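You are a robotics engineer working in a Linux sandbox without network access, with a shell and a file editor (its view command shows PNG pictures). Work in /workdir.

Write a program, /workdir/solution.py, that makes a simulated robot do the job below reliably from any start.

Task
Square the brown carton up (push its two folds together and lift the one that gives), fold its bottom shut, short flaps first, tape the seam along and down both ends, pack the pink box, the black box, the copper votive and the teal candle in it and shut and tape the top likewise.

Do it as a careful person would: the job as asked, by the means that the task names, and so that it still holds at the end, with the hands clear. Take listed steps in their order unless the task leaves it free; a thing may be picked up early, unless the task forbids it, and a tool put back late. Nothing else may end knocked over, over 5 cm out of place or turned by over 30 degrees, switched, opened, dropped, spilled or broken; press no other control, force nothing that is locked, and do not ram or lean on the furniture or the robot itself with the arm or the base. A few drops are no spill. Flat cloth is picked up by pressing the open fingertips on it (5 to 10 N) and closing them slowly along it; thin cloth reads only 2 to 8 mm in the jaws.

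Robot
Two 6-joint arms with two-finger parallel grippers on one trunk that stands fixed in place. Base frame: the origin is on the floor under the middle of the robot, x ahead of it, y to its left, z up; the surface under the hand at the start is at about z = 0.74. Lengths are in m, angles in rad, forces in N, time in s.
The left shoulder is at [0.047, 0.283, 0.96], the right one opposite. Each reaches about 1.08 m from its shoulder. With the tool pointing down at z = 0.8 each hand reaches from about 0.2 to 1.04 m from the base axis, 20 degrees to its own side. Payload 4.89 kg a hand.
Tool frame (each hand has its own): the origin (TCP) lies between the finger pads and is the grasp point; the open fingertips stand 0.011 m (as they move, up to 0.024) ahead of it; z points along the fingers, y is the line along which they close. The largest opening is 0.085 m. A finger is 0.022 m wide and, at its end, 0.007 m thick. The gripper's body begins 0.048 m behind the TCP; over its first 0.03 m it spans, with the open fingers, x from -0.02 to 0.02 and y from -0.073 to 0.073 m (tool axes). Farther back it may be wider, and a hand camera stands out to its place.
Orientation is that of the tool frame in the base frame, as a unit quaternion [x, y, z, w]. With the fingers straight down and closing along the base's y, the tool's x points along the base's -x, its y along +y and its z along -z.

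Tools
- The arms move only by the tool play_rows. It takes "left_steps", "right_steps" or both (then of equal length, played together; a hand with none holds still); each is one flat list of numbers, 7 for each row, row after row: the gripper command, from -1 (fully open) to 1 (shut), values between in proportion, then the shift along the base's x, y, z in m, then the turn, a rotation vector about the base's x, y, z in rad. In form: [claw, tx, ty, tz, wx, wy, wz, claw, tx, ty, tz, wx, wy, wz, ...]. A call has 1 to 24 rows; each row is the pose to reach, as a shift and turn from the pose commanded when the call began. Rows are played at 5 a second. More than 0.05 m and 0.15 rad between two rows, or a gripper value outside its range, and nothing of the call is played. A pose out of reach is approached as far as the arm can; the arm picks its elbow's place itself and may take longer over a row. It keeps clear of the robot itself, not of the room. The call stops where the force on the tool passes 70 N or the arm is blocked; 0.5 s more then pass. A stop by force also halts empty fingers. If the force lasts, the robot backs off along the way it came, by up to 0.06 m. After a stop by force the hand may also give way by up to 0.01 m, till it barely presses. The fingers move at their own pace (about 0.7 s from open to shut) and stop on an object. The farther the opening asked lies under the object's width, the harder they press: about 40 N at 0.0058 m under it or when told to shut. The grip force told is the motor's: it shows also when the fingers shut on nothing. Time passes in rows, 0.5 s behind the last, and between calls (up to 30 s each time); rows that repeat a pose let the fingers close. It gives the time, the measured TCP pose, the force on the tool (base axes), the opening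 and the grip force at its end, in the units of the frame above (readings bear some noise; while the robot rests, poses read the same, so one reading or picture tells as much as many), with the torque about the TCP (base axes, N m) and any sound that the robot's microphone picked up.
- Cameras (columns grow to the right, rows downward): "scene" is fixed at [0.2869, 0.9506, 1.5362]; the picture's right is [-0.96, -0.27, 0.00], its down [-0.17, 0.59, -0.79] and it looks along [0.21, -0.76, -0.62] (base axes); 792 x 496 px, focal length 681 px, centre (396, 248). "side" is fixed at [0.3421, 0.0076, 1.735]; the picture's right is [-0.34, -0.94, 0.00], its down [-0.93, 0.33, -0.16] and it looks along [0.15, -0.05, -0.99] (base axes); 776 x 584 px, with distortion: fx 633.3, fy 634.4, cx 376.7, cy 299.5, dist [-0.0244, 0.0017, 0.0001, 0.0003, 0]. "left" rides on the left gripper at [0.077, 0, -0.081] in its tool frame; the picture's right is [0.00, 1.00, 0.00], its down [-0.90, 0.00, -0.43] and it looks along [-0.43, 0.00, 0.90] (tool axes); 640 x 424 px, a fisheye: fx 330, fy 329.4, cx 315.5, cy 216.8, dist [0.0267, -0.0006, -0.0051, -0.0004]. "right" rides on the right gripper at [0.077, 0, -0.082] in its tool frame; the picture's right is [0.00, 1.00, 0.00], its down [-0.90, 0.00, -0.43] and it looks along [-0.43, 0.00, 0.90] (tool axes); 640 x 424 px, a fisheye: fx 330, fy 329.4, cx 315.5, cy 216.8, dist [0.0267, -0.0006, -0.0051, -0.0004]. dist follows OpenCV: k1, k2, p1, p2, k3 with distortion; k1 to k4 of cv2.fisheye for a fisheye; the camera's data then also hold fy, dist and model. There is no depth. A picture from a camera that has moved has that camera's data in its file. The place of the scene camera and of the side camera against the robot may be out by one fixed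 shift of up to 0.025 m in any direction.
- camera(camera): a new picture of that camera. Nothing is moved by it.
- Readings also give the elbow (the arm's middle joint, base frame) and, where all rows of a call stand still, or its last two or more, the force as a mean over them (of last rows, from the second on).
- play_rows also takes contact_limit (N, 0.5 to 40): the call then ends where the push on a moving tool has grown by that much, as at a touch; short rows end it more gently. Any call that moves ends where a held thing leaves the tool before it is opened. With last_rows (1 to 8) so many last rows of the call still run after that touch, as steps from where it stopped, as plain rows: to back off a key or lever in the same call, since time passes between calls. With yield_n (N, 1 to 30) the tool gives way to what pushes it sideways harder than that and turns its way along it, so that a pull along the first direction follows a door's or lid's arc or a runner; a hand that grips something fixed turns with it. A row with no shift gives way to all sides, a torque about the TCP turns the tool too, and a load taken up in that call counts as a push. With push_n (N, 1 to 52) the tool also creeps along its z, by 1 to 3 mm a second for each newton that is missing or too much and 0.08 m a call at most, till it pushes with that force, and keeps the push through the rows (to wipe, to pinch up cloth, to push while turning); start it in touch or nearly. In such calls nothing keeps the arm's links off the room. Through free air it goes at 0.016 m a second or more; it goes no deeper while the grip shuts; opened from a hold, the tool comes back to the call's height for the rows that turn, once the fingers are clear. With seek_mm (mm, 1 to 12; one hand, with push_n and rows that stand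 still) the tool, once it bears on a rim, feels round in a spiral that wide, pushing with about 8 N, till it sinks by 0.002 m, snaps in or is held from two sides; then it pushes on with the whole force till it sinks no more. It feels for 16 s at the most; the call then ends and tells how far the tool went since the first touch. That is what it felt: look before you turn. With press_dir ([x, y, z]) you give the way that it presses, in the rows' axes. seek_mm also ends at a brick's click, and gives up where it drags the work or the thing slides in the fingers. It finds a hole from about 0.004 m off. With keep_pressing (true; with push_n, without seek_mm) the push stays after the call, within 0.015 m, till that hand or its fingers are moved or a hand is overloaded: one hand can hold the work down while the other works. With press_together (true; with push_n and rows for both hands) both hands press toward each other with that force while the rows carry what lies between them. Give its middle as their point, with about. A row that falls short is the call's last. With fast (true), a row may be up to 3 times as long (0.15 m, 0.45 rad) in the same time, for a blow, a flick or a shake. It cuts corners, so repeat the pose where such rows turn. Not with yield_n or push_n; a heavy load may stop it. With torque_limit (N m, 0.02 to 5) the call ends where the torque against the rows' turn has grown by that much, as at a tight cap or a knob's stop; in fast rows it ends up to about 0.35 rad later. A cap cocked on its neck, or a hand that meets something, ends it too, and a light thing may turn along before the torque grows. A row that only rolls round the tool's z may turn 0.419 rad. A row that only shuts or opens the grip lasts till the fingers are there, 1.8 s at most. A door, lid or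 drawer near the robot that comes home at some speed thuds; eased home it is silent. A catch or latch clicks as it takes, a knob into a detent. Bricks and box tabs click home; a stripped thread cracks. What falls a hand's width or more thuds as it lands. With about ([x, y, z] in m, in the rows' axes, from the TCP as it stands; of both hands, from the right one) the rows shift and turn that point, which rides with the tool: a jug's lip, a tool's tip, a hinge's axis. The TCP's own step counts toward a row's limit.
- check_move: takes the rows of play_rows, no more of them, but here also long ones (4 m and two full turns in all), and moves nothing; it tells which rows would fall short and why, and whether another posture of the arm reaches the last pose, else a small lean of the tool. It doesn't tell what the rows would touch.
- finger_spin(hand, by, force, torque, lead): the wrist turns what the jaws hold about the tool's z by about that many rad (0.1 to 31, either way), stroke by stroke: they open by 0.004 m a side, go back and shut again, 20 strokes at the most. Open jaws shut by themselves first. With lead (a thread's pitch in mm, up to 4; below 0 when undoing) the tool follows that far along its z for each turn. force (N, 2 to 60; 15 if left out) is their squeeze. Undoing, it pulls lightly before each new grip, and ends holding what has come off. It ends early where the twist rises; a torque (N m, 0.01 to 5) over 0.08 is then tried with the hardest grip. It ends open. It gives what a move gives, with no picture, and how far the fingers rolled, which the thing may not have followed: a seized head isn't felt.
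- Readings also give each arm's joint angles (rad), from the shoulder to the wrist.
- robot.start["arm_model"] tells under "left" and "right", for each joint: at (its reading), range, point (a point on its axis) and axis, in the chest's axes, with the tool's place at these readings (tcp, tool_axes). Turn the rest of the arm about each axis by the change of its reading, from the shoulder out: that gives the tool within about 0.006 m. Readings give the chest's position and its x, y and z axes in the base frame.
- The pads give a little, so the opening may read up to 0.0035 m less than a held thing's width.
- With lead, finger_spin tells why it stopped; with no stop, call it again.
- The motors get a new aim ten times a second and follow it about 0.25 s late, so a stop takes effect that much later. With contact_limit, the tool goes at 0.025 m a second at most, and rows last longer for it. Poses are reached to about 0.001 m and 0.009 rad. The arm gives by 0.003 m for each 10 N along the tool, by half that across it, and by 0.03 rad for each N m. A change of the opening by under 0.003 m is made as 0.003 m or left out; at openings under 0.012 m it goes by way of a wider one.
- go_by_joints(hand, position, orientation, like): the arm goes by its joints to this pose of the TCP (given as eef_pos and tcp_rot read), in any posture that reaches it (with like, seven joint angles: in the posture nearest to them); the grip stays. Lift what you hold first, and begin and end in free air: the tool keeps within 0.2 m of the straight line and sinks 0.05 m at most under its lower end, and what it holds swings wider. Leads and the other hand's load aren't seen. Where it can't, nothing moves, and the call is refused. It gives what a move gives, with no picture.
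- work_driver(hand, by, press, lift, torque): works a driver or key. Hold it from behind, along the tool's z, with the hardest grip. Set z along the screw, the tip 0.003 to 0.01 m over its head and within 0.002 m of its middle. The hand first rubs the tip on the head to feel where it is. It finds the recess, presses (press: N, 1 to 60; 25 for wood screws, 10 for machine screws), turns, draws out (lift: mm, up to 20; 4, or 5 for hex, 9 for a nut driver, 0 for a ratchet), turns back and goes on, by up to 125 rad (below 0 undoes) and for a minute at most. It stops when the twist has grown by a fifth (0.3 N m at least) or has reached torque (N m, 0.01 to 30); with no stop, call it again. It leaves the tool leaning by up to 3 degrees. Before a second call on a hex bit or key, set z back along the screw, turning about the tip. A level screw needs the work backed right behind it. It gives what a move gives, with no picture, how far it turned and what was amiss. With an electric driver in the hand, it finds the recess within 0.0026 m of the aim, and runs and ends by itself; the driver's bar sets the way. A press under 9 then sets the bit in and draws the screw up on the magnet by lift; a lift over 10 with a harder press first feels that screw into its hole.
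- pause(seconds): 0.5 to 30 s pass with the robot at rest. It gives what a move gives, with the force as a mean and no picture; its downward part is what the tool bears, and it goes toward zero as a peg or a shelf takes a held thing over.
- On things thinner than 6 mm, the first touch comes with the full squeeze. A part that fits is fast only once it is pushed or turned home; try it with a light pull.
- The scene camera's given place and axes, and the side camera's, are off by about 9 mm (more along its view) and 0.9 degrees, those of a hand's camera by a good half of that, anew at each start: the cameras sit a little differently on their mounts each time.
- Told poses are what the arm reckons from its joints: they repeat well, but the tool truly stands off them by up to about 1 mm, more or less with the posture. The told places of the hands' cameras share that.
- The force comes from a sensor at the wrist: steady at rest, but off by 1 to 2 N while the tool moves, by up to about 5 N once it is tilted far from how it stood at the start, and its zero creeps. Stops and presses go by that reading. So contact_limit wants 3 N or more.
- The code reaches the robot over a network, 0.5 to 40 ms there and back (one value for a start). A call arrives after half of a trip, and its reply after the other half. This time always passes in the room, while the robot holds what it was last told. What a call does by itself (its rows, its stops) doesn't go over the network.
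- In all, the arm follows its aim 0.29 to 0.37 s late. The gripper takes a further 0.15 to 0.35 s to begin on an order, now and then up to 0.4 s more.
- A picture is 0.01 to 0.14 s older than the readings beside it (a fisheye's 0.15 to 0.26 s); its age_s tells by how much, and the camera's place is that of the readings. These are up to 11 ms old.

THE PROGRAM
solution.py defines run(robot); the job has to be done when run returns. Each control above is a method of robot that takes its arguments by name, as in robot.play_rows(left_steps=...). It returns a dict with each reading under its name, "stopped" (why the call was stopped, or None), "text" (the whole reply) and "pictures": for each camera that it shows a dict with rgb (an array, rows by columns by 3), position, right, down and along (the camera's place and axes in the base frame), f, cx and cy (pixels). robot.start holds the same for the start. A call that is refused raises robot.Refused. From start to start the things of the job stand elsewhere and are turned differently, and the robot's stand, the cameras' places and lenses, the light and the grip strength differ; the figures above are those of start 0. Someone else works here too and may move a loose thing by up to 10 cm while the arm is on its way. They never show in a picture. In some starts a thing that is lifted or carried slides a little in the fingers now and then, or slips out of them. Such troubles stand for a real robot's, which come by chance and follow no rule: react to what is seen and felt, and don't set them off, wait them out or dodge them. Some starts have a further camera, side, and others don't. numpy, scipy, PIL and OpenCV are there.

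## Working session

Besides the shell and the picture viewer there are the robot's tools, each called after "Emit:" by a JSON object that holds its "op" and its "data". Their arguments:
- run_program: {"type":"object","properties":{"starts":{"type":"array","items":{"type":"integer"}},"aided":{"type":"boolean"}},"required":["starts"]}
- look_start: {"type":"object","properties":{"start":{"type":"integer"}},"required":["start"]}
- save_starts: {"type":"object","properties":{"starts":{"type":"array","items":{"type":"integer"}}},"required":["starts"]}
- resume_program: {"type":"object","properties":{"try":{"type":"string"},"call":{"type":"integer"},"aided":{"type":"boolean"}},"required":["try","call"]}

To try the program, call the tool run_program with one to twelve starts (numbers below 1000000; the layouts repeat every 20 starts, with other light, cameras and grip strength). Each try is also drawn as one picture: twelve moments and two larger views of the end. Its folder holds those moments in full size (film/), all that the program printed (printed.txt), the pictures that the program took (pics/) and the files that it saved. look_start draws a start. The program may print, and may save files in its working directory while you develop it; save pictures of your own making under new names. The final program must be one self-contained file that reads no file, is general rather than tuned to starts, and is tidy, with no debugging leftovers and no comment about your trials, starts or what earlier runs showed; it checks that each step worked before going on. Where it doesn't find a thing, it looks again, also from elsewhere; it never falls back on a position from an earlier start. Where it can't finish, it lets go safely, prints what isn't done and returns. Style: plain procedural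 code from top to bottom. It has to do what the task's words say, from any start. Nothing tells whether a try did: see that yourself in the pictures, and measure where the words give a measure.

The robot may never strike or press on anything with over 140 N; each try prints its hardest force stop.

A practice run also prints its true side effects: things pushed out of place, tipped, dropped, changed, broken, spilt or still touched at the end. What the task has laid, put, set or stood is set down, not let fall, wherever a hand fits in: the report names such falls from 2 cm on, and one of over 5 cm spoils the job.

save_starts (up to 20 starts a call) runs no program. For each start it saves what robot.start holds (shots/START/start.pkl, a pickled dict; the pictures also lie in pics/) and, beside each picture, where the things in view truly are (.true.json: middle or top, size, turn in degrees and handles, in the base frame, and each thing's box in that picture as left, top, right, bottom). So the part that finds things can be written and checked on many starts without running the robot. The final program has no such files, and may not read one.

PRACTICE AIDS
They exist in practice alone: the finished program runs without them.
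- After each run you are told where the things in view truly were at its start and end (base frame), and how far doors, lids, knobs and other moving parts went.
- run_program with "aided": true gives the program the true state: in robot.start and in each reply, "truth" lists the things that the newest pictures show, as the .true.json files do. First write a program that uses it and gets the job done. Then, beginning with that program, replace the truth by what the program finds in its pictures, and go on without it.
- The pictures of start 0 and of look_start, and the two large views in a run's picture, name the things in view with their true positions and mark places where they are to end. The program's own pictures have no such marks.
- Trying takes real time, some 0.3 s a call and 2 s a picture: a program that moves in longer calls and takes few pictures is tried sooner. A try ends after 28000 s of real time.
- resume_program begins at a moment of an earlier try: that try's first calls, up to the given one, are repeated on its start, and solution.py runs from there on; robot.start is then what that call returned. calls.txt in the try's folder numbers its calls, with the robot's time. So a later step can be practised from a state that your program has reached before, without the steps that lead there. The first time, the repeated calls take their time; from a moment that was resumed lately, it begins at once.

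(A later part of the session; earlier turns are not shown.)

```bash
cd /workdir && cat src/p4_moves.py src/p5_find.py
```

```text
# ---------------------------------------------------------------- the hands' paths, in the carton's own frame
# x runs along the seam, y to the left and z up from the table. A path is a list of (left, right) tool poses.

AWAY = tool((0.5, 0.55, 1.22), -Z, -X)
ROLLER, HUB = vec(0.1415, -0.0505, 0), vec(0.03, 0.005, 0.056)
GUN_LEAN, GUN_SAG = 25, 41
GUN_BALLS = vec([(0.1415, -0.0505, z, 0.016) for z in (-0.015, 0.015)] + [(0.1, -0.03, 0, 0.03), (0.038, 0.009, 0, 0.06)]
                + [(x, -0.018, 0, 0.017) for x in (-0.145, -0.12, -0.095)])
GUN_BALLS[:, 2] += 0.029
SPOTS = {'pink box': (0.036, 0.029, 0.028, 4), 'black box': (-0.036, -0.031, 0.025, 4),
         'copper votive': (0.038, -0.048, 0.026, 10), 'teal candle': (-0.038, 0.046, 0.024, 10)}


def touching(point, normal, z, x, gap=0.0):
    """The pose in which the shut fingertips, or with a gap the one on the normal's side, touch a face at this point."""
    axes = tool(point, z, x)[:3, :3]
    thick = 0.0035 if gap else 0.007
    return tip(point + normal * (0.011 * abs(normal @ axes[:, 0]) + thick * abs(normal @ axes[:, 1])), z, x, gap)


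def on_flap(out, hinge, bend, radius, face=1):
    """A point on the outer (or inner) face of the flap on that side, and the face's normal."""
    half, height = (LONG, hinge - 0.0035) if out[0] else (SHORT, hinge)
    normal = face * (out * cos(bend) + Z * sin(bend))
    return out * (half - radius * sin(bend)) + Z * (height + radius * cos(bend)) + 0.0018 * normal, normal


def slide_pair(height):
    """Both hands, shut, over the flat carton's walls."""
    return [tip((0, side * 0.1, height), lean(10, side * Y), -X) for side in (1, -1)]


def at_fold(side, y, z, tilt):
    return tool((0, y, z), lean(tilt, side * Y), Y) @ shift(side * 0.011, 0, -tip_ahead(0.05))


def squaring_pair(angle, squeeze):
    """Both hands at the flat carton's folds when its short walls stand at this angle, pushed together by so much."""
    left = vec(0.185 - 0.16 * (1 - cos(min(angle, 90))), 0.0033)
    foot = left - (0.21, 0)
    right = foot + 0.16 * vec(-cos(angle), sin(angle))
    inward = squeeze * unit(left - right)
    sink = np.interp(angle, (30, 45), (0, 0.015))
    right += sink * (vec(sin(6), -1) if angle < 84 else vec(cos(angle), -sin(angle)))
    return [at_fold(1, left[0] - inward[0], left[1], np.interp(angle, (45, 100), (6, 30))), at_fold(-1, *(right + inward), 6)]


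def pinch_pair(slant, back=0.0, shear=0):
    """Both hands on the short bottom flaps of the sleeve, or so far short of them."""
    aside = -(0.015 + back * cos(slant)) * np.tan(np.radians(shear))
    return [tool((side * LONG + aside, 0, 0.2435), (0, cos(slant), -sin(slant)), Z) @ up(-back) for side in (1, -1)]


def carry_frames(start, end, middle, height):
    """Frames that lift the carton, turn it about its middle with that at this height, and set it down."""
    first, last = start @ shift(middle), end @ shift(middle)
    high = [up(TABLE + height - T[2, 3]) @ T for T in (first, last)]
    return [T @ shift(-vec(middle)) for T in [first] + [blend(*high, k) for k in np.linspace(0, 1, 9)] + [last]]


def upend_frames(lying, standing):
    return carry_frames(lying @ LYING, standing, (0, 0, 0.1315), 0.185)


def short_flaps_path(hinge, splay):
    """Both hands, shut, fold the short flaps against each other."""
    path = [[shift(0, 0.03, 0) @ touching(*on_flap(side * X, hinge, bend, radius), lean(tilt, side * X), Y)
             for side, tilt in ((1, min(30 + 0.3 * bend, 42)), (-1, 30))]
            for bend, radius in ((0, 0.061), (12, 0.061), (25, 0.061), (40, 0.061), (58, 0.056), (76, 0.049), (90, 0.042))]
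    outside = [shift(side * (0.012 + FLAP * sin(splay)), 0, 0) @ T for side, T in zip((1, -1), path[0])]
    return [[up(0.05) @ T for T in outside], outside] + path


def straddle_path(hinge):
    """The open right hand folds the near flap again and comes down on both short flaps."""
    return [shift(0.046, -0.018, 0) @ touching(*on_flap(-X, hinge, bend, 0.061), lean(7, -Y), Y, WIDE) for bend in (15, 30, 45, 60, 75, 94)]


def left_flap_path(hinge, splay):
    path = [shift(-0.045, 0, 0) @ touching(*on_flap(Y, hinge, bend, radius), lean(45, Y), Y)
            for bend, radius in ((0, 0.065), (15, 0.065), (30, 0.065), (45, 0.063), (60, 0.058), (75, 0.052), (90, 0.046))]
    outside = shift(0, 0.012 + FLAP * sin(splay), -0.005) @ path[0]
    return [shift(0, 0.01, 0.045) @ outside, outside] + path


def right_flap_path(hinge, splay):
    """The half-open right hand folds the right flap and comes down on both long flaps."""
    path = [shift(0.06, 0.0335, 0) @ touching(*on_flap(-Y, hinge, bend, 0.0485), lean(20, X), -X, 0.06) for bend in range(0, 91, 15)]
    outside = shift(0, -0.012 - FLAP * sin(splay), 0) @ path[0]
    return [up(0.06) @ outside, outside] + path


def side_hold(hinge):
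    return tip((-0.02, -0.062, hinge), lean(42, (-0.35, -1, 0)), vec(-1, 0.35, 0))


def gun_grip(slant):
    """The left hand on the gun's handle, in the frame of the gun as it lies."""
    return tool((-0.052, -0.018, 0.029), lean(slant, -X), -X)


def taping_pose(hinge, x, z, pitch, twist=0):
    """The left hand when the gun's roller is at x and so far over the hinges, with the gun pitched head forward.

    The hand is pitched on by twist about its grip, which presses the roller on an end wall."""
    axes = np.c_[(sin(pitch), 0, -cos(pitch)), (-cos(pitch), 0, -sin(pitch)), Y]
    hand = pose(vec(x, 0, hinge + z) - axes @ (ROLLER + 0.029 * Z), axes) @ gun_grip(GUN_LEAN)
    return turn(Y, -twist, hand[:3, 3]) @ hand


def truing_pose(hinge, gap):
    """The left hand when the side of the gun's head is at this distance from the carton's left wall."""
    return shift(0, SHORT + 0.031 + gap, 0) @ taping_pose(hinge, 0.01, -0.03, -5)


def gun_load(*slants):
    return np.concatenate([carried(inv(gun_grip(slant)), GUN_BALLS) for slant in slants])


def squeeze_pair(frame, point, gap, spread):
    """Both hands' fingertips at this distance from the long walls, either side of a point of the carton."""
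    middle = apply(frame, point)
    return [tip(middle + side * (SHORT + 0.0018 + gap) * Y, (0.707 * cos(spread), -side * sin(spread), -0.707 * cos(spread)),
                side * Y * (1 if spread < 40 else -1), 0.06) @ shift(0.011 if spread < 40 else -0.011, 0, 0) for side in (1, -1)]


# The taped carton's frame as it stands bottom up, lies on its end and stands upright, and where it is squeezed.
TUMBLES = [np.eye(4), shift(-0.093, 0, 0.1088) @ turn(Y, 90), shift(0, 0, 0.186) @ turn(Y, 180)]
SQUEEZED = [(0, 0, 0.13), (0, 0, 0.12)]


def tumble_path(k, start, end, spread, gap):
    """Both hands' poses through the k-th quarter turn, from carton frame start to end, and the carton's frames."""
    frames = carry_frames(start @ TUMBLES[k], end @ TUMBLES[k + 1], (0, 0, 0.093), 0.165)
    grips = [inv(TUMBLES[k]) @ T for T in squeeze_pair(TUMBLES[k], SQUEEZED[k], gap, spread)]
    return [[frame @ T for T in grips] for frame in frames], frames


def splay_path(out):
    """Both hands, shut, bend two opposite top flaps outward."""
    aside = np.cross(Z, out) * (0.02 if out[0] else -0.03)
    path = [[shift(side * aside) @ touching(*on_flap(side * out, UPRIGHT, bend, 0.066, -1), lean(12, side * out), side * out)
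             for side in (1, -1)] for bend in (0, -12, -24, -36, -48)]
    inside = [shift(-side * 0.012 * out) @ T for side, T in zip((1, -1), path[0])]
    return [[up(0.045) @ T for T in inside], inside] + path


def good_grip(name):
    """The right hand on a good, in the good's frame; it leans toward its camera, which is on the good's +x side."""
    _, _, width, height = GOODS[name]
    return tip((0, 0, height - SPOTS[name][2]), lean(SPOTS[name][3], X), X, width)


def packed_pose(name):
    x, y = SPOTS[name][:2]
    return shift(x, y, 0.0075) @ turn(Z, -90 * np.sign(y))


def box_balls(x, y, z0, z1):
    """Small balls over the faces of a box."""
    cells = vec(list(itertools.product(range(5), range(4), range(5))))
    cells = cells[((cells == 0) | (cells == (4, 3, 4))).any(1)]
    return np.c_[cells / (4, 3, 4) * (2 * x, 2 * y, z1 - z0) + (-x, -y, z0), np.full(len(cells), 0.004)]


# ---------------------------------------------------------------- finding the things

# For each hand's camera: where it is, the spot of the table that it looks at, and the side of its picture's foot.
SURVEY = [(((0.38, 0.35, 1.3), (0.62, 0.35), 0), ((0.32, -0.18, 1.3), (0.55, -0.15), 0)),
          (((0.55, 0.24, 1.26), (0.6, -0.1), -75), ((0.5, -0.25, 1.36), (0.6, -0.42), -70)),
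          (((0.55, 0.42, 1.28), (0.65, 0.55), 70), ((0.55, -0.14, 1.26), (0.6, 0.18), 75)),
          (((0.56, 0.25, 1.23), (0.56, 0.2), 0), ((0.54, -0.14, 1.23), (0.54, -0.12), 0))]

# name: tone, shape, the faces to search by, step, yaws, inset, and the least score and share of outline that will do
SOUGHT = {
    'flat': ('card', flat_shape, [rectangle(-0.131, 0.131, -0.183, 0.183, 0.008)], 0.02, range(-88, 89, 8), 0.015, 0.45, 0.6),
    'table': ('grey', table_shape, table_shape(), 0.02, range(-60, 31, 5), 0.02, 0.15, 0.25),
    'leaflet': ('paper', leaflet_shape, leaflet_shape(), 0.02, range(-66, 37, 6), 0.012, 0.1, 0.3),
    'gun': ('red', gun_shape, gun_shape()[:2], 0.012, range(-180, 180, 10), 0.009, 0.35, 0.55),
}


def values_of(T):
    return vec(T[0, 3], T[1, 3], heading(T))


def table_places(step, near=None):
    """Places to search: all over the table, or round a pose."""
    places = grid(0.6, 0.1, 0.6, 0.7, step) if near is None else grid(*near[:2, 3], 0.13, 0.13, step)
    if 'table' not in W['things']:
        return places
    local = apply(inv(W['things']['table']), places)
    return places[(local[:, :2] > 0).all(1) & (local[:, :2] < (0.62, 1.1)).all(1)]


def find(name, views, near=None):
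    """The pose of a thing in these views, sought everywhere or round near; None if it is not to be seen."""
    if name in GOODS:
        return find_good(name, views, near)
    kind, shape, faces, step, yaws, inset, least_score, least_share = SOUGHT[name]
    places = table_places(step, near)
    if name == 'table':
        places = grid(0.32, -0.25, 0.28, 0.26, step)
        views = cover(views, [apply(W['things']['flat'], rectangle(-0.15, 0.15, -0.2, 0.2, 0.005))])
    guess, score = search(faces, kind, views, places, yaws, inset)
    values, share = fit(shape, kind, views, guess)
    trace(name, values, score, share)
    return flat_pose(*values) if score > least_score and share > least_share else None


def find_good(name, views, near):
    kind, length, _, _ = GOODS[name]
    faces = good_shape(name)
    places = table_places(0.01, near)
    places = places[norm(places - W['base']['right'], axis=1) < 0.97]
    if 'leaflet' in W['things']:
        views = cover(views, [apply(W['things']['leaflet'], face) for face in leaflet_shape()])
    spots = np.c_[places + 0.005 * Z, np.full(len(places), 0.01)][:, None]
    places = places[ball_gap(spots, [W['blocks'][other] for other in ('carton', 'gun', 'leaflet') if other in W['blocks']]) > 0]
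    best, merit = None, 0
    for _ in range(3):
        guess, score = search(faces[:1], kind, views, places, range(0, 180, 15) if length else [0], 0.009)
        yaws = guess[2] + np.arange(-24, 25, 6) if length else [0]
        start, _ = search(faces[:1], 'any', views, grid(*guess[:2], 0.024, 0.024, 0.004), yaws, 0.003)
        values, share = fit(lambda: faces, 'any', views, start, reaches=(3, 3))
        trace(name, values, score, share)
        if share > 0.65 and score > 0.12 and share + score > merit:
            best, merit = flat_pose(values[0], values[1], values[2] if length else 0), share + score
        if merit > 1.2 or score < 0.12:
            break
        places = places[norm(places[:, :2] - guess[:2], axis=1) > 0.03]
    return best


# state: the carton's own frame in its frame on the table, its upper hinges' height, its upper flaps' bend and how sure that is
STATES = {'lying': (LYING, BOTTOM_UP, 0, 3), 'sleeve': (np.eye(4), BOTTOM_UP, 0, 8), 'bottom shut': (np.eye(4), BOTTOM_UP, 90, 0.5),
          'on end': (TUMBLES[1], BOTTOM_UP, 90, 0.5), 'open': (np.eye(4), UPRIGHT, 0, 8), 'splayed': (np.eye(4), UPRIGHT, -22, 8),
          'top shut': (np.eye(4), UPRIGHT, 90, 0.5), 'bottom sprung': (np.eye(4), BOTTOM_UP, 45, 2), 'top sprung': (np.eye(4), UPRIGHT, 45, 2)}


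def carton_faces(state, shear, *bends):
    return [apply(STATES[state][0], face) for face in carton_shape(STATES[state][1], shear, *bends)]


def find_carton(views, state, shear):
    """The score and the share of the carton's outline that is seen if it is in this state, and its x, y, yaw, shear and bends."""
    near = W['things']['carton']
    usual, trust = [shear] + [STATES[state][2]] * 4, [5] + [STATES[state][3]] * 4
    guess, score = search(carton_faces(state, *usual), 'card', views, grid(*near[:2, 3], 0.144, 0.144, 0.012),
                          heading(near) + np.arange(-48, 49, 6), 0.01, near)
    values, share = fit(lambda *own: carton_faces(state, *own), 'card', views, (*guess, *usual), trust, (14, 10, 6, 3, 3))
    trace(state, values, score, share)
    return score, share, values, state


def place_carton(state, T, *own):
    own = own or [0] + [STATES[state][2]] * 4
    W['things']['carton'], W['shear'], W['bends'] = T, own[0], vec(own[1:])
    W['blocks']['carton'] = hull(T, np.concatenate(carton_faces(state, *own)))


def vantage(hand, target, distance, swing=0, other=None):
    """A pose with room from which the hand's camera looks down at the target, from its own side if it can.

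    The other hand is at the poses other meanwhile, if they are given."""
    wanted = SIDE[hand] * (125 + swing)
    options = sorted(itertools.product(range(0, 360, 15), (50, 60, 70, 80), (1, 1.2)),
                     key=lambda o: abs(wrap(o[0] - wanted)) + 1.5 * abs(o[1] - 58) + 100 * o[2])
    poses = vec([viewpoint(hand, target + scale * distance * vec(cos(around) * cos(high), sin(around) * cos(high), sin(high)),
                           target, -vec(cos(around), sin(around), 0)) for around, high, scale in options])
    q = {hand: solve_joints(hand, poses)[:, None]}
    if other is not None:
        second = HANDS[hand == 'left']
        q[second] = solve_joints(second, np.reshape(other, (1, -1, 4, 4)))
    free = room(q, obstacles(), dict.fromkeys(HANDS, WIDE), W['load'], only=hand).min(1)
    if free.max() < 0:
        raise Stuck('no place to look from')
    return poses[np.argmax(free >= min(0.04, free.max()))]


def inspect(target, distance, swing, hands):
    """Two pictures of a spot: one from each hand, or from two places of one hand."""
    views = []
    for aside in (0, -55)[:3 - len(hands)]:
        poses = {hand: W['aim'][hand] for hand in HANDS if hand not in hands}
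        for hand in hands:
            poses[hand] = vantage(hand, target, distance, swing + aside, poses.get(HANDS[hand == 'left']))
        travel(**{hand: poses[hand] for hand in hands})
        views += [look(hand) for hand in hands]
    return views


def see_carton(*states, hands=HANDS):
    """Look at the carton, from elsewhere if need be; note where it is and return which of these states it is in."""
    middle = apply(W['things']['carton'], 0.1 * Z)
    for distance, swing, least in ((0.42, 0, 0.5), (0.5, 35, 0.46), (0.55, -30, 0.42)):
        views = inspect(middle, distance, swing, hands)
        fits = [find_carton(views, state, shear) for state in states for shear in ((5, 25) if state == 'lying' else (0,))]
        _, share, values, state = max(fits, key=lambda found: found[0] + found[1])
        if share > least:
            place_carton(state, flat_pose(*values[:3]), *values[3:])
            return state
    return None


def hands_for(name):
    return ['right'] if name in GOODS else ['left'] if name == 'gun' else HANDS


def find_again(name, *spots):
    """Look for a thing that may not be where it was: round these spots or its last place, then from farther off and everywhere."""
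    spots += (W['things'][name],)
    for distance, swing, close in ((0.34, 0, True), (0.4, 60, True), (0.45, 30, False), (0.55, -30, False)):
        for spot in spots:
            found = find(name, inspect(vec(*spot[:2, 3], TABLE), distance, swing, hands_for(name)), spot if close else None)
            if found is not None:
                return place_thing(name, found)
    raise Stuck('the %s is not to be found' % ('carton' if name == 'flat' else name))


def same_place(a, b, slack=1):
    return norm(a[:3, 3] - b[:3, 3]) < 0.01 * slack and abs(wrap(heading(a) - heading(b), 180)) < 8 * slack


def still_there(name):
    """Take a last look from where the hands hover, and from elsewhere in doubt; note where the thing is."""
    last, hovering = W['things'][name], {hand: W['aim'][hand] for hand in hands_for(name)}
    found = find(name, [look(hand) for hand in hovering], last)
    if found is not None and same_place(found, last):
        place_thing(name, found)
        return True
    find_again(name)
    if same_place(W['things'][name], last):
        travel(**hovering)
    return same_place(W['things'][name], last)


def gun_slide():
    """How far the gun has slid forward in the fingers, by how its handle looks to the hand's camera."""
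    view = look('left')
    red = np.nan_to_num(2 * tone(view, 'red') - 1)

    def match(at):
        gun = W['at']['left'] @ inv(gun_grip(at[1])) @ shift(at[0], 0, 0)
        return (red * silhouette(view, [apply(gun, face) for face in gun_shape()[1:]])).sum()

    return max(itertools.product(np.arange(0, 0.08, 0.004), range(13, GUN_SAG + 1, 4)), key=match)[0]


def survey():
    must(move(*[up(max(0, 1.13 - W['aim'][hand][2, 3])) @ W['aim'][hand] for hand in HANDS]), 'raising the hands')
    W['blocks']['unknown'] = block(shift(0.9, 0, 0), (1.3, 2, 1.05))
    views = []
    for aside in (0, 0.06, -0.05):
        for pair in SURVEY:
            travel(*[viewpoint(hand, vec(eye) + aside * X, (*spot, TABLE), vec(cos(foot), sin(foot), 0))
                     for hand, (eye, spot, foot) in zip(HANDS, pair)])
            views += [look(hand) for hand in HANDS]
        calibrate(views)
        W['things'] = {}
        for name in (*SOUGHT, *GOODS):
            found = find(name, views)
            if found is None:
                break
            place_thing(name, found)
        else:
            del W['blocks']['unknown']
            return
    raise Stuck('not found: ' + name)
```

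```bash
cd /workdir && cat src/p6_plan.py src/p9_run.py src/x_dev.py
```

```text
# ---------------------------------------------------------------- choosing where to work

def leg(left=None, right=None, gaps=(0, 0), load=None):
    """A stretch of work to be checked for room: each hand's poses and opening, and what the left hand carries.

    A left hand with no poses waits at AWAY."""
    poses = {hand: np.reshape(T, (-1, 4, 4)) for hand, T in zip(HANDS, (left, right)) if T is not None}
    return poses, dict(zip(HANDS, gaps)), {'left': load}


def least_room(frames, legs, blocks, least=None):
    """For each frame, the least room that the arms have on these legs; frames with none are not followed up."""
    least = np.full(len(frames), 0.04) if least is None else least.copy()
    for poses, gaps, loads in legs:
        alive = np.flatnonzero(least > 0)
        for part in np.array_split(alive, len(alive) // 400 + 1) if len(alive) else ():
            q = {hand: solve_joints(hand, frames[part, None] @ T) for hand, T in poses.items()}
            free = room({'left': solve_joints('left', AWAY), **q}, blocks, gaps, loads).min(1)
            for angles in q.values():
                free[(np.abs(np.diff(angles, axis=1)) > 2.6).any((1, 2))] = -1
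            least[part] = np.minimum(least[part], free)
    return least


def low_balls(legs, bulk):
    """Those balls, of the hands on these legs and of the carton's bulk, that come low enough to meet a good."""
    balls = np.concatenate([bulk] + [carried(T, hand_balls(gaps[hand])).reshape(-1, 4) for poses, gaps, _ in legs for hand, T in poses.items()])
    return balls[balls[:, 2] - balls[:, 3] < 0.085]


def goods_near(balls, margin):
    """For each good, whether it stands within this margin of balls[..., n, 4]."""
    return np.stack([ball_gap(balls, [W['blocks'][name]]) < margin for name in GOODS], -1)


def table_room(frames, x, y):
    """How far a rectangle of these half sizes stays inside the table's front and right edges."""
    corners = carried(inv(W['things']['table']) @ frames, np.c_[rectangle(-x, x, -y, y, 0), np.zeros(4)])
    return corners[..., :2].min((-1, -2))


def closing_legs(hinge, splay):
    short, straddle = short_flaps_path(hinge, splay), straddle_path(hinge)
    left, right = left_flap_path(hinge, splay), right_flap_path(hinge, splay)
    return [leg(*zip(*short[:2], short[-1])), leg(short[-1][0], [straddle[0], straddle[-1]], (0, WIDE)),
            leg(left[:2] + left[-1:], straddle[-1], (0, WIDE)), leg(left[-1], right[:2] + right[-1:], (0, 0.06))]


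def taping_legs(hinge):
    first = [taping_pose(hinge, *at) for at in ((-0.145, 0.01, 15), (-0.135, -0.059, 15), (-0.045, 0.012, -3))]
    second = [taping_pose(hinge, *at) for at in ((-0.04, 0.012, -5), (0.09, 0.012, -52), (0.125, -0.056, -52), (0.125, -0.056, -35), (0.155, -0.05, -35))]
    return [leg(second, side_hold(hinge), (0.022, 0), gun_load(GUN_LEAN)),
            leg(first, right_flap_path(hinge, 0)[-1], (0.022, 0.06), gun_load(GUN_LEAN)),
            leg([truing_pose(hinge, gap) for gap in (0.07, 0)], right_flap_path(hinge, 0)[-1], (0.022, 0.06), gun_load(GUN_LEAN))]


def tumble_legs(spread):
    base = up(TABLE)
    paths = [inv(base) @ tumble_path(k, base, base, spread, 0.012)[0][::5] for k in (1, 0)]
    return [leg(*zip(up(0.06) @ path[0], *path), gaps=(0.06, 0.06)) for path in paths]


def packing_legs():
    splays = [leg(*zip(*splay_path(out)[::6])) for out in (X, Y)]
    return splays + [leg(right=[up(h) @ packed_pose(name) @ good_grip(name) for h in (0, 0.2)], gaps=(0, 0.055)) for name in GOODS]


def stations():
    """Where to fold, tape and pack the carton, best first; with the way to squeeze it there and the low balls of that work."""
    places = grid(0.54, 0.08, 0.2, 0.2, 0.02)
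    frames = vec([pose(place) @ turn(Z, yaw) for place in places for yaw in range(-8, 49, 8)])
    fixed = obstacles('carton', *GOODS)
    bulk = np.r_[box_balls(0.125, 0.1, 0.01, 0.26), box_balls(0.145, 0.12, 0.15, 0.19), box_balls(0.145, 0.09, 0.02, 0.2)]
    least = np.minimum(table_room(frames, 0.115, 0.09), ball_gap(carried(frames, bulk), fixed)).clip(max=0.02)
    for hinge, spin in ((UPRIGHT, 0), (BOTTOM_UP, 0), (BOTTOM_UP, 4)):
        least = least_room(frames @ turn(Z, spin), taping_legs(hinge), obstacles('carton', 'gun', *GOODS), least)
    least = least_room(frames, closing_legs(UPRIGHT, 25) + closing_legs(BOTTOM_UP, 0) + packing_legs(), fixed, least)
    options = []
    for spread in (45, 32):
        free = least_room(frames, tumble_legs(spread), fixed, least)
        around = uniform_filter(free.clip(0).reshape(21, 21, -1), 3, mode='constant').ravel()
        balls = low_balls(tumble_legs(spread) + taping_legs(BOTTOM_UP), bulk)
        for i in np.flatnonzero(free > 0):
            placed = carried(frames[i], balls)
            options.append((free[i] + around[i] - 0.006 * goods_near(placed, 0.012).sum(), frames[i], spread, placed))
    return [option[1:] for option in sorted(options, key=lambda option: -option[0])]


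def upend_room(lying, station, slant, blocks):
    """The least room while the sleeve is taken from where it lies to the station, and the low balls of that."""
    frames = upend_frames(lying, station)
    pairs = [[frames[0] @ T for T in pinch_pair(slant, 0.065)]] + [[frame @ T for T in pinch_pair(slant)] for frame in frames[:2] + frames[3::2] + frames[-1:]]
    legs = [leg(*zip(*pairs, [station @ T for T in pinch_pair(slant, 0.06)]), gaps=(0.046, 0.046))]
    bulk = carried(vec(frames), box_balls(0.11, 0.085, 0.002, 0.26))
    free = min(least_room(np.eye(4)[None], legs, blocks)[0], ball_gap(bulk[1:], blocks).min())
    lowered = [({hand: up(-TABLE) @ T for hand, T in poses.items()}, gaps, loads) for poses, gaps, loads in legs]
    return free, low_balls(lowered, bulk[1:].reshape(-1, 4) - (0, 0, TABLE, 0)) + (0, 0, TABLE, 0)


def best_upending(lying, station, blocks):
    """That room and those balls for the best slant of the hands, and the slant."""
    return max(((*upend_room(lying, station, slant, blocks), slant) for slant in (45, 50, 56, 64)), key=lambda found: min(found[0], 0.02))


SQUARED = shift(0, -0.095, 0)


def choose_opening_place(flat, station, taken):
    """Where to square the flat carton up, as near as may be to where it lies.

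    Also returns the goods in the way of that, and the low balls of that and of standing the carton on end."""
    frames = vec([pose(place) @ turn(Z, heading(flat) + spin) for place in grid(*flat[:2, 3], 0.16, 0.14, 0.02) for spin in range(-32, 33, 8)])
    way, spin = norm(frames[:, :2, 3] - flat[:2, 3], axis=1), np.tile(np.abs(range(-32, 33, 8)), len(frames) // 9)
    slid = way + spin > 1e-6
    fixed = obstacles('carton', *GOODS)
    sheet = np.c_[np.concatenate([np.linspace(a, b, 14) for face in [rectangle(-0.131, 0.131, -0.185, 0.185, 0.006)]
                                  for a, b in zip(face, np.roll(face, -1, 0))]), np.zeros(56)]
    arcs = [squaring_pair(2, -0.006)] + [squaring_pair(angle, 0) for angle in (14, 45, 100)]
    legs = [leg(*zip(*arcs), gaps=(0.05, 0.05)), leg(right=[squaring_pair(angle, 0)[1] for angle in (70, 125, 155)], gaps=(0, 0.05))]
    least = np.where(slid, ball_gap(carried(frames, sheet), fixed) - 0.006, 1)
    least = least_room(frames, legs, fixed, np.minimum(least, table_room(frames, 0.07, 0.19)).clip(max=0.02))
    least[slid] = least_room(frames, [leg(*slide_pair(0.01))], fixed, least)[slid] - 0.006
    alive = np.flatnonzero(least > 0.002)
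    near = goods_near(carried(frames[alive], low_balls(legs, sheet[:0])), 0.004)
    near[slid[alive]] |= goods_near(carried(frames[alive][slid[alive]], low_balls(legs, sheet)), 0.008)
    for share in (0.25, 0.5, 0.75):
        passing = vec([blend(flat, T, share) for T in frames[alive]]).reshape(-1, 4, 4)
        near |= goods_near(carried(passing, sheet), 0.0) & slid[alive, None]
    costs = slid[alive] + 8 * way[alive] + 0.02 * spin[alive] + 1.5 * (near & ~taken).sum(1) + 60 * (0.012 - least[alive]).clip(0)
    options = []
    for k in np.argsort(costs):
        if options and costs[k] > min(option[0] for option in options):
            break
        frame = frames[alive[k]]
        free, balls = min((best_upending(frame @ SQUARED @ shift(0, aside, 0), station, fixed)[:2] for aside in (-0.025, 0.022)), key=lambda found: found[0])
        if free > 0.002 and ball_gap(carried(blend(flat, frame, 0.5), sheet), fixed) > -0.002:
            more = goods_near(balls, 0.008) & ~near[k]
            options.append((costs[k] + 1.5 * (more & ~taken).sum() + 100 * max(0.015 - free, 0), frame, near[k],
                            np.r_[balls, carried(frame, low_balls(legs, sheet)), carried(blend(flat, frame, 0.5), sheet)]))
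    if not options:
        raise Stuck('no place to square the carton up at')
    return min(options, key=lambda option: option[0])[1:]


def grasp_legs(name, hold):
    return [leg(right=[up(height) @ hold for height in (0, 0.03, 0.08, 0.2)], gaps=(0, GOODS[name][2] + 0.014))]


def choose_grasp(name, odd=False, but=()):
    """How a good is best gripped: its frame, turned, the hand's pose in that frame, and the room there.

    An odd grip, which will not do for packing, may be off the middle, shallow and tilted, and may brush other goods."""
    _, length, _, height = GOODS[name]
    frames = vec([W['things'][name] @ turn(Z, spin) for spin in range(0, 360, 180 if length else 15)])
    oddities = itertools.product((0, -0.01, 0.01, -0.02, 0.02) if length else [0], (0, SPOTS[name][2] - 0.014), (0, -10, 10, -20))
    options = []
    for offset, rise, tilt in oddities if odd else [(0, 0, 0)]:
        hold = shift(offset, 0, rise) @ turn(Y, tilt, (0, 0, height - SPOTS[name][2])) @ good_grip(name)
        free = least_room(frames, grasp_legs(name, hold), obstacles(name, *but)) + 0.007 * odd
        free = least_room(frames, grasp_legs(name, hold), obstacles(*GOODS, *but), free)
        twist = np.nan_to_num(np.abs(solve_joints('right', frames @ hold)[:, 5]), nan=9)
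        merit = np.minimum(free, 0.012) - 0.0005 * twist - 0.1 * abs(offset) - 0.15 * rise - 0.0001 * abs(tilt) - (free < 0.002)
        options += zip(merit, frames, [hold] * len(frames), free)
    return max(options, key=lambda option: option[0])[1:]


def gun_room(frames, slant):
    """The room that the left hand has at this slant to take the gun up from each of these frames."""
    hand = gun_grip(slant)
    return least_room(frames, [leg([hand, hand @ up(-0.06), up(0.05) @ hand @ up(-0.06), up(0.17) @ hand], gaps=(0.06, 0))], obstacles('gun'))


def gun_slant(gun):
    """The most slanting hand that reaches the gun's handle."""
    return max(range(GUN_LEAN, -5, -5), key=lambda slant: min(gun_room(gun[None], slant)[0], 0.01))


def choose_drag():
    """The pose in which the shut left hand presses on the gun's hub, and the shortest way to where the handle can be gripped."""
    gun, blocks = W['things']['gun'], obstacles('gun')
    ways = grid(0, 0, 0.18, 0.18, 0.015) * (1, 1, 0)
    frames = vec([shift(way) @ gun for way in ways])
    free = np.maximum(gun_room(frames, 0), gun_room(frames, 10))
    free = np.min([free, table_room(frames, 0.06, 0.06), ball_gap(carried(frames, GUN_BALLS), blocks) + 0.01], 0)
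    for share in (0.33, 0.67):
        free = np.minimum(free, ball_gap(carried(vec([shift(share * way) @ gun for way in ways]), GUN_BALLS), blocks) + 0.025)
    for way in sorted(ways[free > 0.015], key=norm)[:20]:
        hands = vec([tip(apply(gun, HUB), lean(tilt, way), turn(Z, spin)[:3, 0]) for tilt in (10, 25) for spin in range(0, 360, 30)])
        ends = [np.eye(4), up(0.06), shift(way), up(0.06) @ shift(way)]
        rooms = np.min([least_room(end @ hands, [leg(np.eye(4))], blocks) for end in ends], 0)
        if rooms.max() > 0.005:
            return hands[rooms.argmax()], way
    raise Stuck('no room to take the tape gun')


def open_carton(station):
    """The room that the carton takes while it is packed."""
    return hull(station, np.concatenate(carton_shape(UPRIGHT, 0, *[-25] * 4)) * (1.06, 1.08, 1))


def choose_parking(name):
    """A spot for a good that is out of the way of all the work, and where it can be set down and gripped again; or None."""
    _, length, width, height = GOODS[name]
    frames = vec([pose(place) @ turn(Z, spin) for place in table_places(0.015) for spin in range(0, 360, 30)])
    ends = carried(frames, vec([(side * max(length - width, 0) / 2, 0, 0.01, width * (0.65 if length else 0.5)) for side in (1, -1)]))
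    local = apply(inv(W['things']['table']), frames[:, :3, 3])
    least = np.min([ball_gap(ends, obstacles(name)) - 0.015, local[:, :2].min(1) - 0.035, 0.56 - local[:, 0]], 0).clip(max=0.012)
    least = least_room(frames, grasp_legs(name, good_grip(name)), obstacles(name) + [open_carton(W['station'])], least)
    least = least_room(frames, grasp_legs(name, choose_grasp(name, True)[1]), obstacles(name), least)
    earlier = [other for other in list(GOODS)[:list(GOODS).index(name)] if other in W['blocks']]
    work = np.concatenate([W['work']] + [carried(np.matmul(*choose_grasp(other, True, ['carton', name])[:2]), hand_balls(GOODS[other][2] + 0.014))
                                         for other in earlier])
    spread = work[:, 3] ** 2 - (work[:, 2] - TABLE - height - 0.01).clip(0) ** 2
    work = np.c_[work[:, :2], np.full(len(work), TABLE + 0.01), np.sqrt(spread.clip(0))][spread > 0]
    for part in np.array_split(np.flatnonzero(least > 0), 20):
        least[part] = np.minimum(least[part], pair_gap(ends[part], work[None]) - 0.01)
    if least.max() <= 0.002:
        return None
    return frames[np.argmax(np.where(least > 0.002, least - 0.01 * norm(frames[:, :3, 3] - W['things'][name][:3, 3], axis=1), -1))]


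def in_the_way(work, margin):
    """For each good, whether it is this near the work's balls or has too little room to be gripped beside the open carton."""
    carton, W['blocks']['carton'] = W['blocks']['carton'], open_carton(W['station'])
    cramped = [choose_grasp(name, but=GOODS)[2] < margin * 0.4 for name in GOODS]
    W['blocks']['carton'] = carton
    return goods_near(work, margin) | cramped


def plan_parking(wanted, urgent):
    """Spots for as many of the wanted goods as can be moved, in the order of moving; each is noted as standing there."""
    waiting, moves = [name for name, flag in zip(GOODS, wanted) if flag], []
    while waiting:
        rooms = {name: choose_grasp(name, True)[2] for name in waiting}
        name = max(waiting, key=lambda name: rooms[name] + (rooms[name] > 0.012 and urgent[list(GOODS).index(name)]))
        waiting.remove(name)
        spot = choose_parking(name) if rooms[name] > 0.002 else None
        if spot is not None:
            moves.append((name, spot))
            place_thing(name, spot)
    return moves


def plan_clearing(upending):
    """The goods to put aside for the work at the station, with their spots; and whether that leaves none in the way."""
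    W['work'] = W['work at the station']
    if upending:
        W['work'] = np.r_[W['work'], best_upending(W['things']['carton'], W['station'], obstacles('carton', *GOODS))[1]]
    things, blocks = dict(W['things']), dict(W['blocks'])
    moves = plan_parking(in_the_way(W['work'], 0.005), goods_near(W['work'], 0.005))
    clear = not goods_near(W['work'], 0).any()
    W.update(things=things, blocks=blocks)
    return moves, clear


def plan_work():
    """Choose the station. Returns where to square the carton up, and the goods to put aside first with their spots."""
    things, blocks = W['things'], W['blocks']
    for W['station'], W['spread'], work in stations()[:12]:
        W.update({'things': dict(things), 'blocks': dict(blocks), 'work at the station': work})
        try:
            place, near, more = choose_opening_place(things['flat'], W['station'], in_the_way(work, 0.012))
            W['work'] = np.r_[work, more]
            moves = plan_parking(in_the_way(work, 0.012) | near | goods_near(more, 0.008), near)
            place_carton('lying', place @ SQUARED)
            if all(name in dict(moves) for name, flag in zip(GOODS, near) if flag) and plan_clearing(True)[1]:
                return place, moves
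        except Stuck:
            continue
        finally:
            W.update(things=things, blocks=blocks)
    raise Stuck('no place to work at')



# ---------------------------------------------------------------- the job

STEPS = [('find the things', survey),
         ('square the carton up', square_up),
         ('stand it on end', stand_on_end),
         ('fold its bottom shut', lambda: fold_flaps(BOTTOM_UP)),
         ('tape its bottom', lambda: tape_seam(BOTTOM_UP)),
         ('turn it upright', turn_over),
         ('spread its top flaps', splay_flaps),
         ('pack the goods', pack_goods),
         ('fold its top shut', lambda: fold_flaps(UPRIGHT)),
         ('tape its top', lambda: tape_seam(UPRIGHT))]


def let_go():
    """Put down what is held, as far as that can be done, and take the hands off the work."""
    chores = []
    if 'left' in W['load'] and holds_gun():
        chores += [clear_gun, return_gun]
    if 'right' in W['load'] and gripping('right'):
        chores.append(put_down)
    chores += [lambda: move(right=nudged('right', 0.08 * Z), contact_limit=15), lambda: move(left=nudged('left', 0.08 * Z), contact_limit=15)]
    for chore in chores:
        try:
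            chore()
        except (Stuck, W['robot'].Refused) as why:
            print('While letting go:', why)


def run(robot):
    start_up(robot)
    for i, (_, step) in enumerate(STEPS):
        try:
            step()
        except (Stuck, robot.Refused) as why:
            let_go()
            print('Stopped: %s. Not done: %s.' % (why, '; '.join(what for what, _ in STEPS[i:])))
            return
    print('The carton is set up, packed and taped.')

import pickle, copy, traceback, time as _time
DEV = dict(log=open('log.txt', 'w'), pics=[], states={}, truth={})
np.set_printoptions(suppress=True, precision=3, linewidth=200)


def trace(*a):
    def f(x):
        if np.shape(x) == (4, 4):
            return '(%.3f %.3f %.3f | %.1f)' % (*x[:3, 3], heading(x))
        return np.round(x * 1.0, 3) if isinstance(x, (float, np.ndarray, np.floating)) else x
    print('%6.1f' % W['reply']['time'], *[f(x) for x in a], file=DEV['log'], flush=True)


def snapshot(name):
    DEV['states'][name] = copy.deepcopy({k: v for k, v in W.items() if k != 'robot'})
    pickle.dump(DEV['states'], open('state.pkl', 'wb'))


class Proxy:
    def __init__(self, robot):
        self.r, self.start, self.Refused = robot, robot.start, robot.Refused

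    def __getattr__(self, name):
        def call(**k):
            r = getattr(self.r, name)(**k)
            if name == 'camera':
                p = r['pictures'][k['camera']]
                t = r.get('truth') or []
                t = {x['name']: x for x in (t['things'] if isinstance(t, dict) else t)}
                DEV['truth'].update(t)
                DEV['pics'].append(dict({a: b for a, b in p.items() if a != 'rgb'}, hand=k['camera'], at=dict(W['at']), truth=t, t=W['reply']['time'],
                                        reply=W['reply'], askew=W['askew'], things=dict(W['things']), blocks=dict(W['blocks'])))
                pickle.dump(DEV['pics'], open('views.pkl', 'wb'))
                c = t.get('brown carton')
                g = t.get('red tape gun')
                if g and 'left' in W['load'] and len(W['load']) == 1:
                    G = inv(W['at']['left'] @ inv(gun_grip(GUN_LEAN)))
                    m = apply(G, g['centre']) - 0.029 * Z
                    d = m + 0.029 * Z - apply(G, g['handles'][0])
                    trace('gun off', (m * 1000).round(), 'twist %.1f lean %.1f' % (np.degrees(np.arctan2(d[2], d[0])), np.degrees(np.arctan2(d[1], d[0])) - 10.8), W['reply']['left_ft_torque'])
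                if c:
                    trace('  pic', len(DEV['pics']) - 1, k['camera'], 'TRUE', c['centre'], c.get('yaw'), c.get('tilt'),
                          ' '.join('%s=%d' % (''.join(w[0] for w in n.split()[2:]), x['now']) for n, x in sorted(t.items()) if 'now' in x and 'carton' in n))
                else:
                    trace('  pic', len(DEV['pics']) - 1, k['camera'])
            else:
                extra = ' | '.join(l for l in r['text'].split('\n') if not l.startswith(('left_', 'right_', 'time', 'chest', 'left joints', 'right joints')))
                print('%6.1f' % r['time'], '   .', *['%s%s F%s o%.0f' % (h[0], np.round(vec(r[h + '_eef_pos']) * 1000).astype(int).tolist(), r[h + '_contact_force'], r[h + '_opening'] * 1000) + ('g%.0f' % r[h + '_finger_force'] if r[h + '_finger_force'] > 2 and r[h + '_opening'] > .001 else '')
                                                 for h in HANDS], extra[:230], file=DEV['log'], flush=True)
                if DEV.get('spy'):
                    note(r)
                    self.camera(camera='scene')
            return r
        return call


def run(robot):
    if not STATE:
        start_up(Proxy(robot))
    else:
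        W['robot'] = Proxy(robot)
        W.update(pickle.loads(__import__('zlib').decompress(__import__('base64').b64decode(STATE))))
    for i, (what, step) in list(enumerate(STEPS))[FIRST:LAST]:
        snapshot(i)
        DEV['spy'] = i in SPY
        trace('=====', i, what)
        try:
            step()
        except (Exception, SystemExit) as why:
            print('FAILED', i, what, repr(why)[:200], 't=%.0f' % W['reply']['time'])
            trace(traceback.format_exc())
            W['robot'].camera(camera='scene')
            isinstance(why, SystemExit) or let_go()
            break
    else:
        snapshot(i + 1)
        print('done', i, 't=%.0f' % W['reply']['time'])
    W['robot'].camera(camera='scene')
```

```bash
cd /workdir && sed -n 1,300p src/p7_job.py
```

```text
# ---------------------------------------------------------------- feeling the way

NOTHING = np.zeros((0, 4))


def both(frame, path):
    """The left and the right hand's poses along a path of pairs in this frame."""
    return [[frame @ pair[i] for pair in path] for i in (0, 1)]


def nudged(hand, way):
    return shift(way) @ W['aim'][hand]


def bear(hand, way, wanted, tare, most=0.008, stiffness=2500):
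    """Move a hand along way till it presses with about the wanted force. Returns how far that was."""
    gone = 0
    for _ in range(9):
        lack = wanted - (tare - force(hand)) @ way
        step = np.clip(np.clip(lack / stiffness, -0.003, 5 / stiffness), -most - gone, most - gone)
        if -2.5 < lack < 0.8 or abs(step) < 0.0003:
            break
        must(move(**{hand: nudged(hand, step * way)}, hold=2), 'pressing')
        gone += step
    return gone


def withdraw(*hands, height=0.1):
    """Draw hands back along their fingers and up."""
    back = {hand: W['aim'][hand] @ up(-0.04) for hand in hands}
    must(move(**{hand: [T, up(height - 0.04) @ T] for hand, T in back.items()}, step=0.03), 'withdrawing')


def bring(hand, goal, name):
    """Take what a hand holds up to the goal's height and then there. Returns whether the hand still holds it."""
    try:
        rise = goal[2, 3] - W['aim'][hand][2, 3]
        if rise > 0.02 and name in GOODS:
            must(move(**{hand: nudged(hand, rise * Z)}, step=0.025), 'lifting the ' + name)
        if gripping(hand):
            travel(**{'left': AWAY, hand: goal}, but=[name])
    except Stuck:
        if gripping(hand):
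            raise
    return gripping(hand)


# ---------------------------------------------------------------- the goods

def short_of(hand, T):
    return norm(W['at'][hand][:3, 3] - T[:3, 3])


def pick_up(name, odd=False):
    """Lift a good with the right hand. Returns False if the hand has no room for that."""
    _, length, width, _ = GOODS[name]
    for _ in range(6):
        frame, hold, free = choose_grasp(name, odd)
        trace('grasp', name, frame, hold[:3, 3], free)
        if free < 0.002:
            return False
        before = W['things'][name]
        travel(left=AWAY, right=up(0.09) @ frame @ hold, right_gap=width + 0.014)
        if not still_there(name):
            continue
        now = W['things'][name]
        frame = shift(now[:3, 3] - before[:3, 3]) @ turn(Z, wrap(heading(now) - heading(before), 180), before[:3, 3]) @ frame
        hand = frame @ hold
        move(right=up(0.055) @ hand, hold=1)
        if not move(right=hand, contact_limit=7) or short_of('right', hand) < 0.004:
            grip(right=width - 0.003)
            if grip_force('right') < (4.5 if length else 10):
                grip(right=width - 0.006)
            if gripping('right'):
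                lower = good_shape(name)[0] * (1, 1, 0.2)
                W['load']['right'] = carried(inv(hold), np.c_[lower, np.full(len(lower), 0.012)])
                W['held'] = name, frame, hold
                if not move(right=up(0.12) @ hand, step=0.02, hold=1) and gripping('right'):
                    return True
                del W['load']['right']
        grip(right=width + 0.014)
        must(move(right=up(0.12) @ hand), 'leaving the ' + name)
    raise Stuck('the %s could not be picked up' % name)


def put_down(target=None, height=0.1):
    """Take the held good to that height over the target (or over where it stood) and set it down.

    Returns 'down', 'lost', or 'blocked' if it is still held."""
    name, home, hold = W['held']
    hand = (home if target is None else target) @ hold
    if bring('right', up(height) @ hand, name):
        stop = move(right=up(-0.008) @ hand, contact_limit=5)
        trace('set down', stop, W['at']['right'][2, 3] - hand[2, 3])
        if gripping('right') and short_of('right', hand) > 0.02:
            must(move(right=up(height) @ hand, step=0.02), 'lifting the ' + name)
            return 'blocked'
    there = gripping('right') or short_of('right', hand) < 0.02
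    del W['load']['right']
    grip(right=GOODS[name][2] + 0.008)
    back = W['aim']['right'] @ up(-0.04)
    must(move(right=[back, up(max(0, hand[2, 3] + height - back[2, 3])) @ back], step=0.025, hold=2), 'leaving the ' + name)
    return 'down' if there else 'lost'


def nearest_good(name):
    others = [other for other in GOODS if other != name and other in W['blocks']]
    if not others:
        raise Stuck('no room to grip the ' + name)
    return min(others, key=lambda other: norm(W['things'][other][:3, 3] - W['things'][name][:3, 3]))


def set_aside(name, spot=None):
    """Move a good out of the way, to this spot or to any. Returns False if there is no room for that."""
    for _ in range(4):
        spot = choose_parking(name) if spot is None else spot
        trace('parking', name, spot)
        if spot is None or not pick_up(name, True):
            return False
        result = put_down(spot)
        if result == 'down':
            place_thing(name, spot)
            return True
        if result == 'blocked':
            put_down()
        look_over_goods()
        spot = None
    raise Stuck('the %s could not be put aside' % name)


def clear_station(upending):
    for _ in range(3):
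        if all(set_aside(name, spot) for name, spot in plan_clearing(upending)[0]):
            return


def look_over_goods():
    for name in GOODS:
        if name in W['blocks']:
            find_again(name)


# ---------------------------------------------------------------- squaring the carton up

def make_room():
    """Choose where to work, and move the goods that are in the way there. Returns where to square the carton up."""
    for _ in range(4):
        place, moves = plan_work()
        trace('station', W['station'], W['spread'], 'place', place, [name for name, _ in moves])
        stuck = next((name for name, spot in moves if not set_aside(name, spot)), None)
        if stuck is None:
            return place
        if not set_aside(nearest_good(stuck)):
            break
    raise Stuck('the goods could not be moved out of the way')


def slide_flat(place):
    """Press on the flat carton with both hands and slide it there."""
    travel(*[W['things']['flat'] @ T for T in slide_pair(0.07)], left_gap=0, right_gap=0)
    if not still_there('flat'):
        return False
    flat = W['things']['flat']
    must(move(*both(flat, [slide_pair(0.03)]), hold=2), 'coming down on the carton')
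    tares = {hand: force(hand) for hand in HANDS}
    must(move(*both(flat, [slide_pair(0.009)]), step=0.008, hold=2), 'pressing on the carton')
    for hand in HANDS:
        bear(hand, -Z, 7, tares[hand], 0.005)
    pressing = [inv(flat) @ W['aim'][hand] for hand in HANDS]
    must(move(*[[blend(flat, place, share) @ T for share in np.linspace(0.2, 1, 5)] for T in pressing], step=0.008, hold=1), 'sliding the carton')
    place_thing('flat', place)
    must(move(*both(place, [slide_pair(0.07)]), step=0.02), 'leaving the carton')
    return True


def bend_walls(flat, most):
    """From the flat carton's folds, raise the upper fold and bend the walls over to the angle most."""
    def arc(angles, squeezes):
        return both(flat, [squaring_pair(*at) for at in zip(angles, squeezes)])

    must(move(*arc([2], [-0.005]), step=0.02, hold=2), 'going to the folds')
    tare = force('left')
    must(move(*arc([2], [0.0088]), step=0.003, hold=1), 'pushing the folds together')
    must(move(*arc([5, 8, 11, 14], [0.0088] * 4), step=0.015, hold=2), 'lifting the fold')
    if (force('left') - tare) @ flat[:3, 1] < 10:
        return False
    angles = np.arange(18, 101, 4.1)
    must(move(*arc(angles, np.interp(angles, (14, 30, 45), (0.0088, 0.0007, 0))), step=0.015, hold=1), 'raising the fold')
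    away = nudged('left', 0.04 * flat[:3, 1])
    must(move(left=[away, shift(0.08 * flat[:3, 1] + 0.15 * Z) @ away]), 'leaving the fold')
    angles = np.r_[np.linspace(104, most, 12), most, most, np.linspace(most, 70, 12)]
    must(move(right=arc(angles, 0 * angles)[1], step=0.025), 'bending the walls over')
    return True


def square_up():
    place = make_room()
    for _ in range(7):
        flat = W['things']['flat']
        if norm(flat[:3, 3] - place[:3, 3]) > 0.008 or abs(heading(flat) - heading(place)) > 2.5:
            if not slide_flat(place):
                place = make_room()
                continue
        travel(*[W['things']['flat'] @ up(0.06) @ T for T in squaring_pair(2, -0.005)], left_gap=0.05, right_gap=0.05)
        if not still_there('flat'):
            place = make_room()
            continue
        flat = W['things']['flat']
        if norm(flat[:3, 3] - place[:3, 3]) > 0.008 or abs(heading(flat) - heading(place)) > 2.5:
            continue
        bent = bend_walls(flat, 142)
        if bent:
            place_carton('lying', flat @ SQUARED)
        must(move(**{hand: nudged(hand, 0.01 * SIDE[hand] * flat[:3, 1] + 0.07 * Z) for hand in HANDS}), 'leaving the folds')
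        if bent and see_carton('lying'):
            return
        find_again('flat')
    raise Stuck('the carton did not square up')


# ---------------------------------------------------------------- turning the carton

def carry_carton(path):
    """Both hands take the carton along a path of pairs, or back to its first if they are stopped. Returns whether they got there."""
    W['load'] = dict.fromkeys(HANDS, NOTHING)
    stop = move(*zip(*path[1:-1]), step=0.022) or move(*path[-1], step=0.012, hold=2)
    if stop and 'held thing left' not in stop:
        reached = np.argmin([norm(pair[0] - W['aim']['left']) for pair in path])
        if reached < len(path) - 1:
            move(*zip(*path[reached::-1]), step=0.015)
    W['load'] = {}
    return not stop


def centre_sleeve():
    """Push the lying sleeve, low on a short wall, back to where it was meant to lie."""
    lying = W['things']['carton']
    off = (inv(lying) @ W['things']['flat'] @ SQUARED)[1, 3]
    hand = HANDS[int(off > 0)]
    out = SIDE[hand] * lying[:3, 1]
    start = lying @ tip((0, SIDE[hand] * (LONG + 0.035), 0.03), lean(35, SIDE[hand] * Y), -X)
    trace('centre', off)
    travel(**{hand: shift(0.03 * out + 0.06 * Z) @ start, hand + '_gap': 0})
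    move(**{hand: start}, contact_limit=8)
    gap = 0.028 - 0.05 * SIDE[hand] * np.tan(np.radians(W['shear']))
    move(**{hand: nudged(hand, -(gap + abs(off)) * out)}, contact_limit=8)
    must(move(**{hand: nudged(hand, 0.05 * out + 0.06 * Z)}), 'leaving the wall')
    place_carton('lying', lying @ shift(0, off, 0))
    if not see_carton('lying'):
        raise Stuck('the squared carton is not to be found')


def stand_on_end():
    for _ in range(5):
        if best_upending(W['things']['carton'], W['station'], obstacles('carton', *GOODS))[0] < 0.002:
            centre_sleeve()
        clear_station(True)
        lying = W['things']['carton']
        slant = best_upending(lying, W['station'], obstacles('carton'))[2]
        frames = upend_frames(lying, up(0.001) @ W['station'])
        travel(*[frames[0] @ T for T in pinch_pair(slant, 0.065, W['shear'])], left_gap=0.046, right_gap=0.046)
        pinch = [frames[0] @ T for T in pinch_pair(slant, 0, W['shear'])]
        if not move(*pinch, contact_limit=8) or max(map(short_of, HANDS, pinch)) < 0.01:
            grip(left=0, right=0)
            grips = [inv(frames[0]) @ W['aim'][hand] for hand in HANDS]
            if min(map(opening, HANDS)) > 0.0008 and carry_carton([[frame @ T for T in grips] for frame in frames]):
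                place_carton('sleeve', W['station'])
        grip(left=0.03, right=0.03)
        must(move(*[W['aim'][hand] @ up(-0.07) for hand in HANDS], step=0.025), 'leaving the flaps')
        state = see_carton('sleeve', 'lying')
        if state == 'sleeve':
            return clear_station(False)
        if state is None:
            break
    raise Stuck('the carton could not be stood on end')


def turn_over():
    states = ('bottom shut', 'on end', 'open')
    k = 0
    for _ in range(6):
        start = W['things']['carton']
        hover, near, tight = (tumble_path(k, start, up(0.001) @ W['station'], W['spread'], gap)[0] for gap in (0.03, 0.012, -0.002))
        travel(*[up(0.06) @ T for T in hover[0]], left_gap=0.06, right_gap=0.06)
        must(move(*near[0], step=0.02, hold=2), 'going to the walls')
        must(move(*tight[0], step=0.005, hold=2), 'squeezing the walls')
        if carry_carton(tight):
            place_carton(states[k + 1], W['station'])
        across = unit(W['aim']['left'][:3, 3] - W['aim']['right'][:3, 3])
        must(move(*[[nudged(hand, SIDE[hand] * out * across + height * Z) for out, height in ((0.01, 0), (0.03, 0), (0.05, 0.08))] for hand in HANDS],
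                  step=0.02), 'leaving the walls')
        state = see_carton(*states[k:k + 2])
        if state is None:
            break
        k = states.index(state)
        if k == 2:
            return
    raise Stuck('the carton could not be turned over')
```

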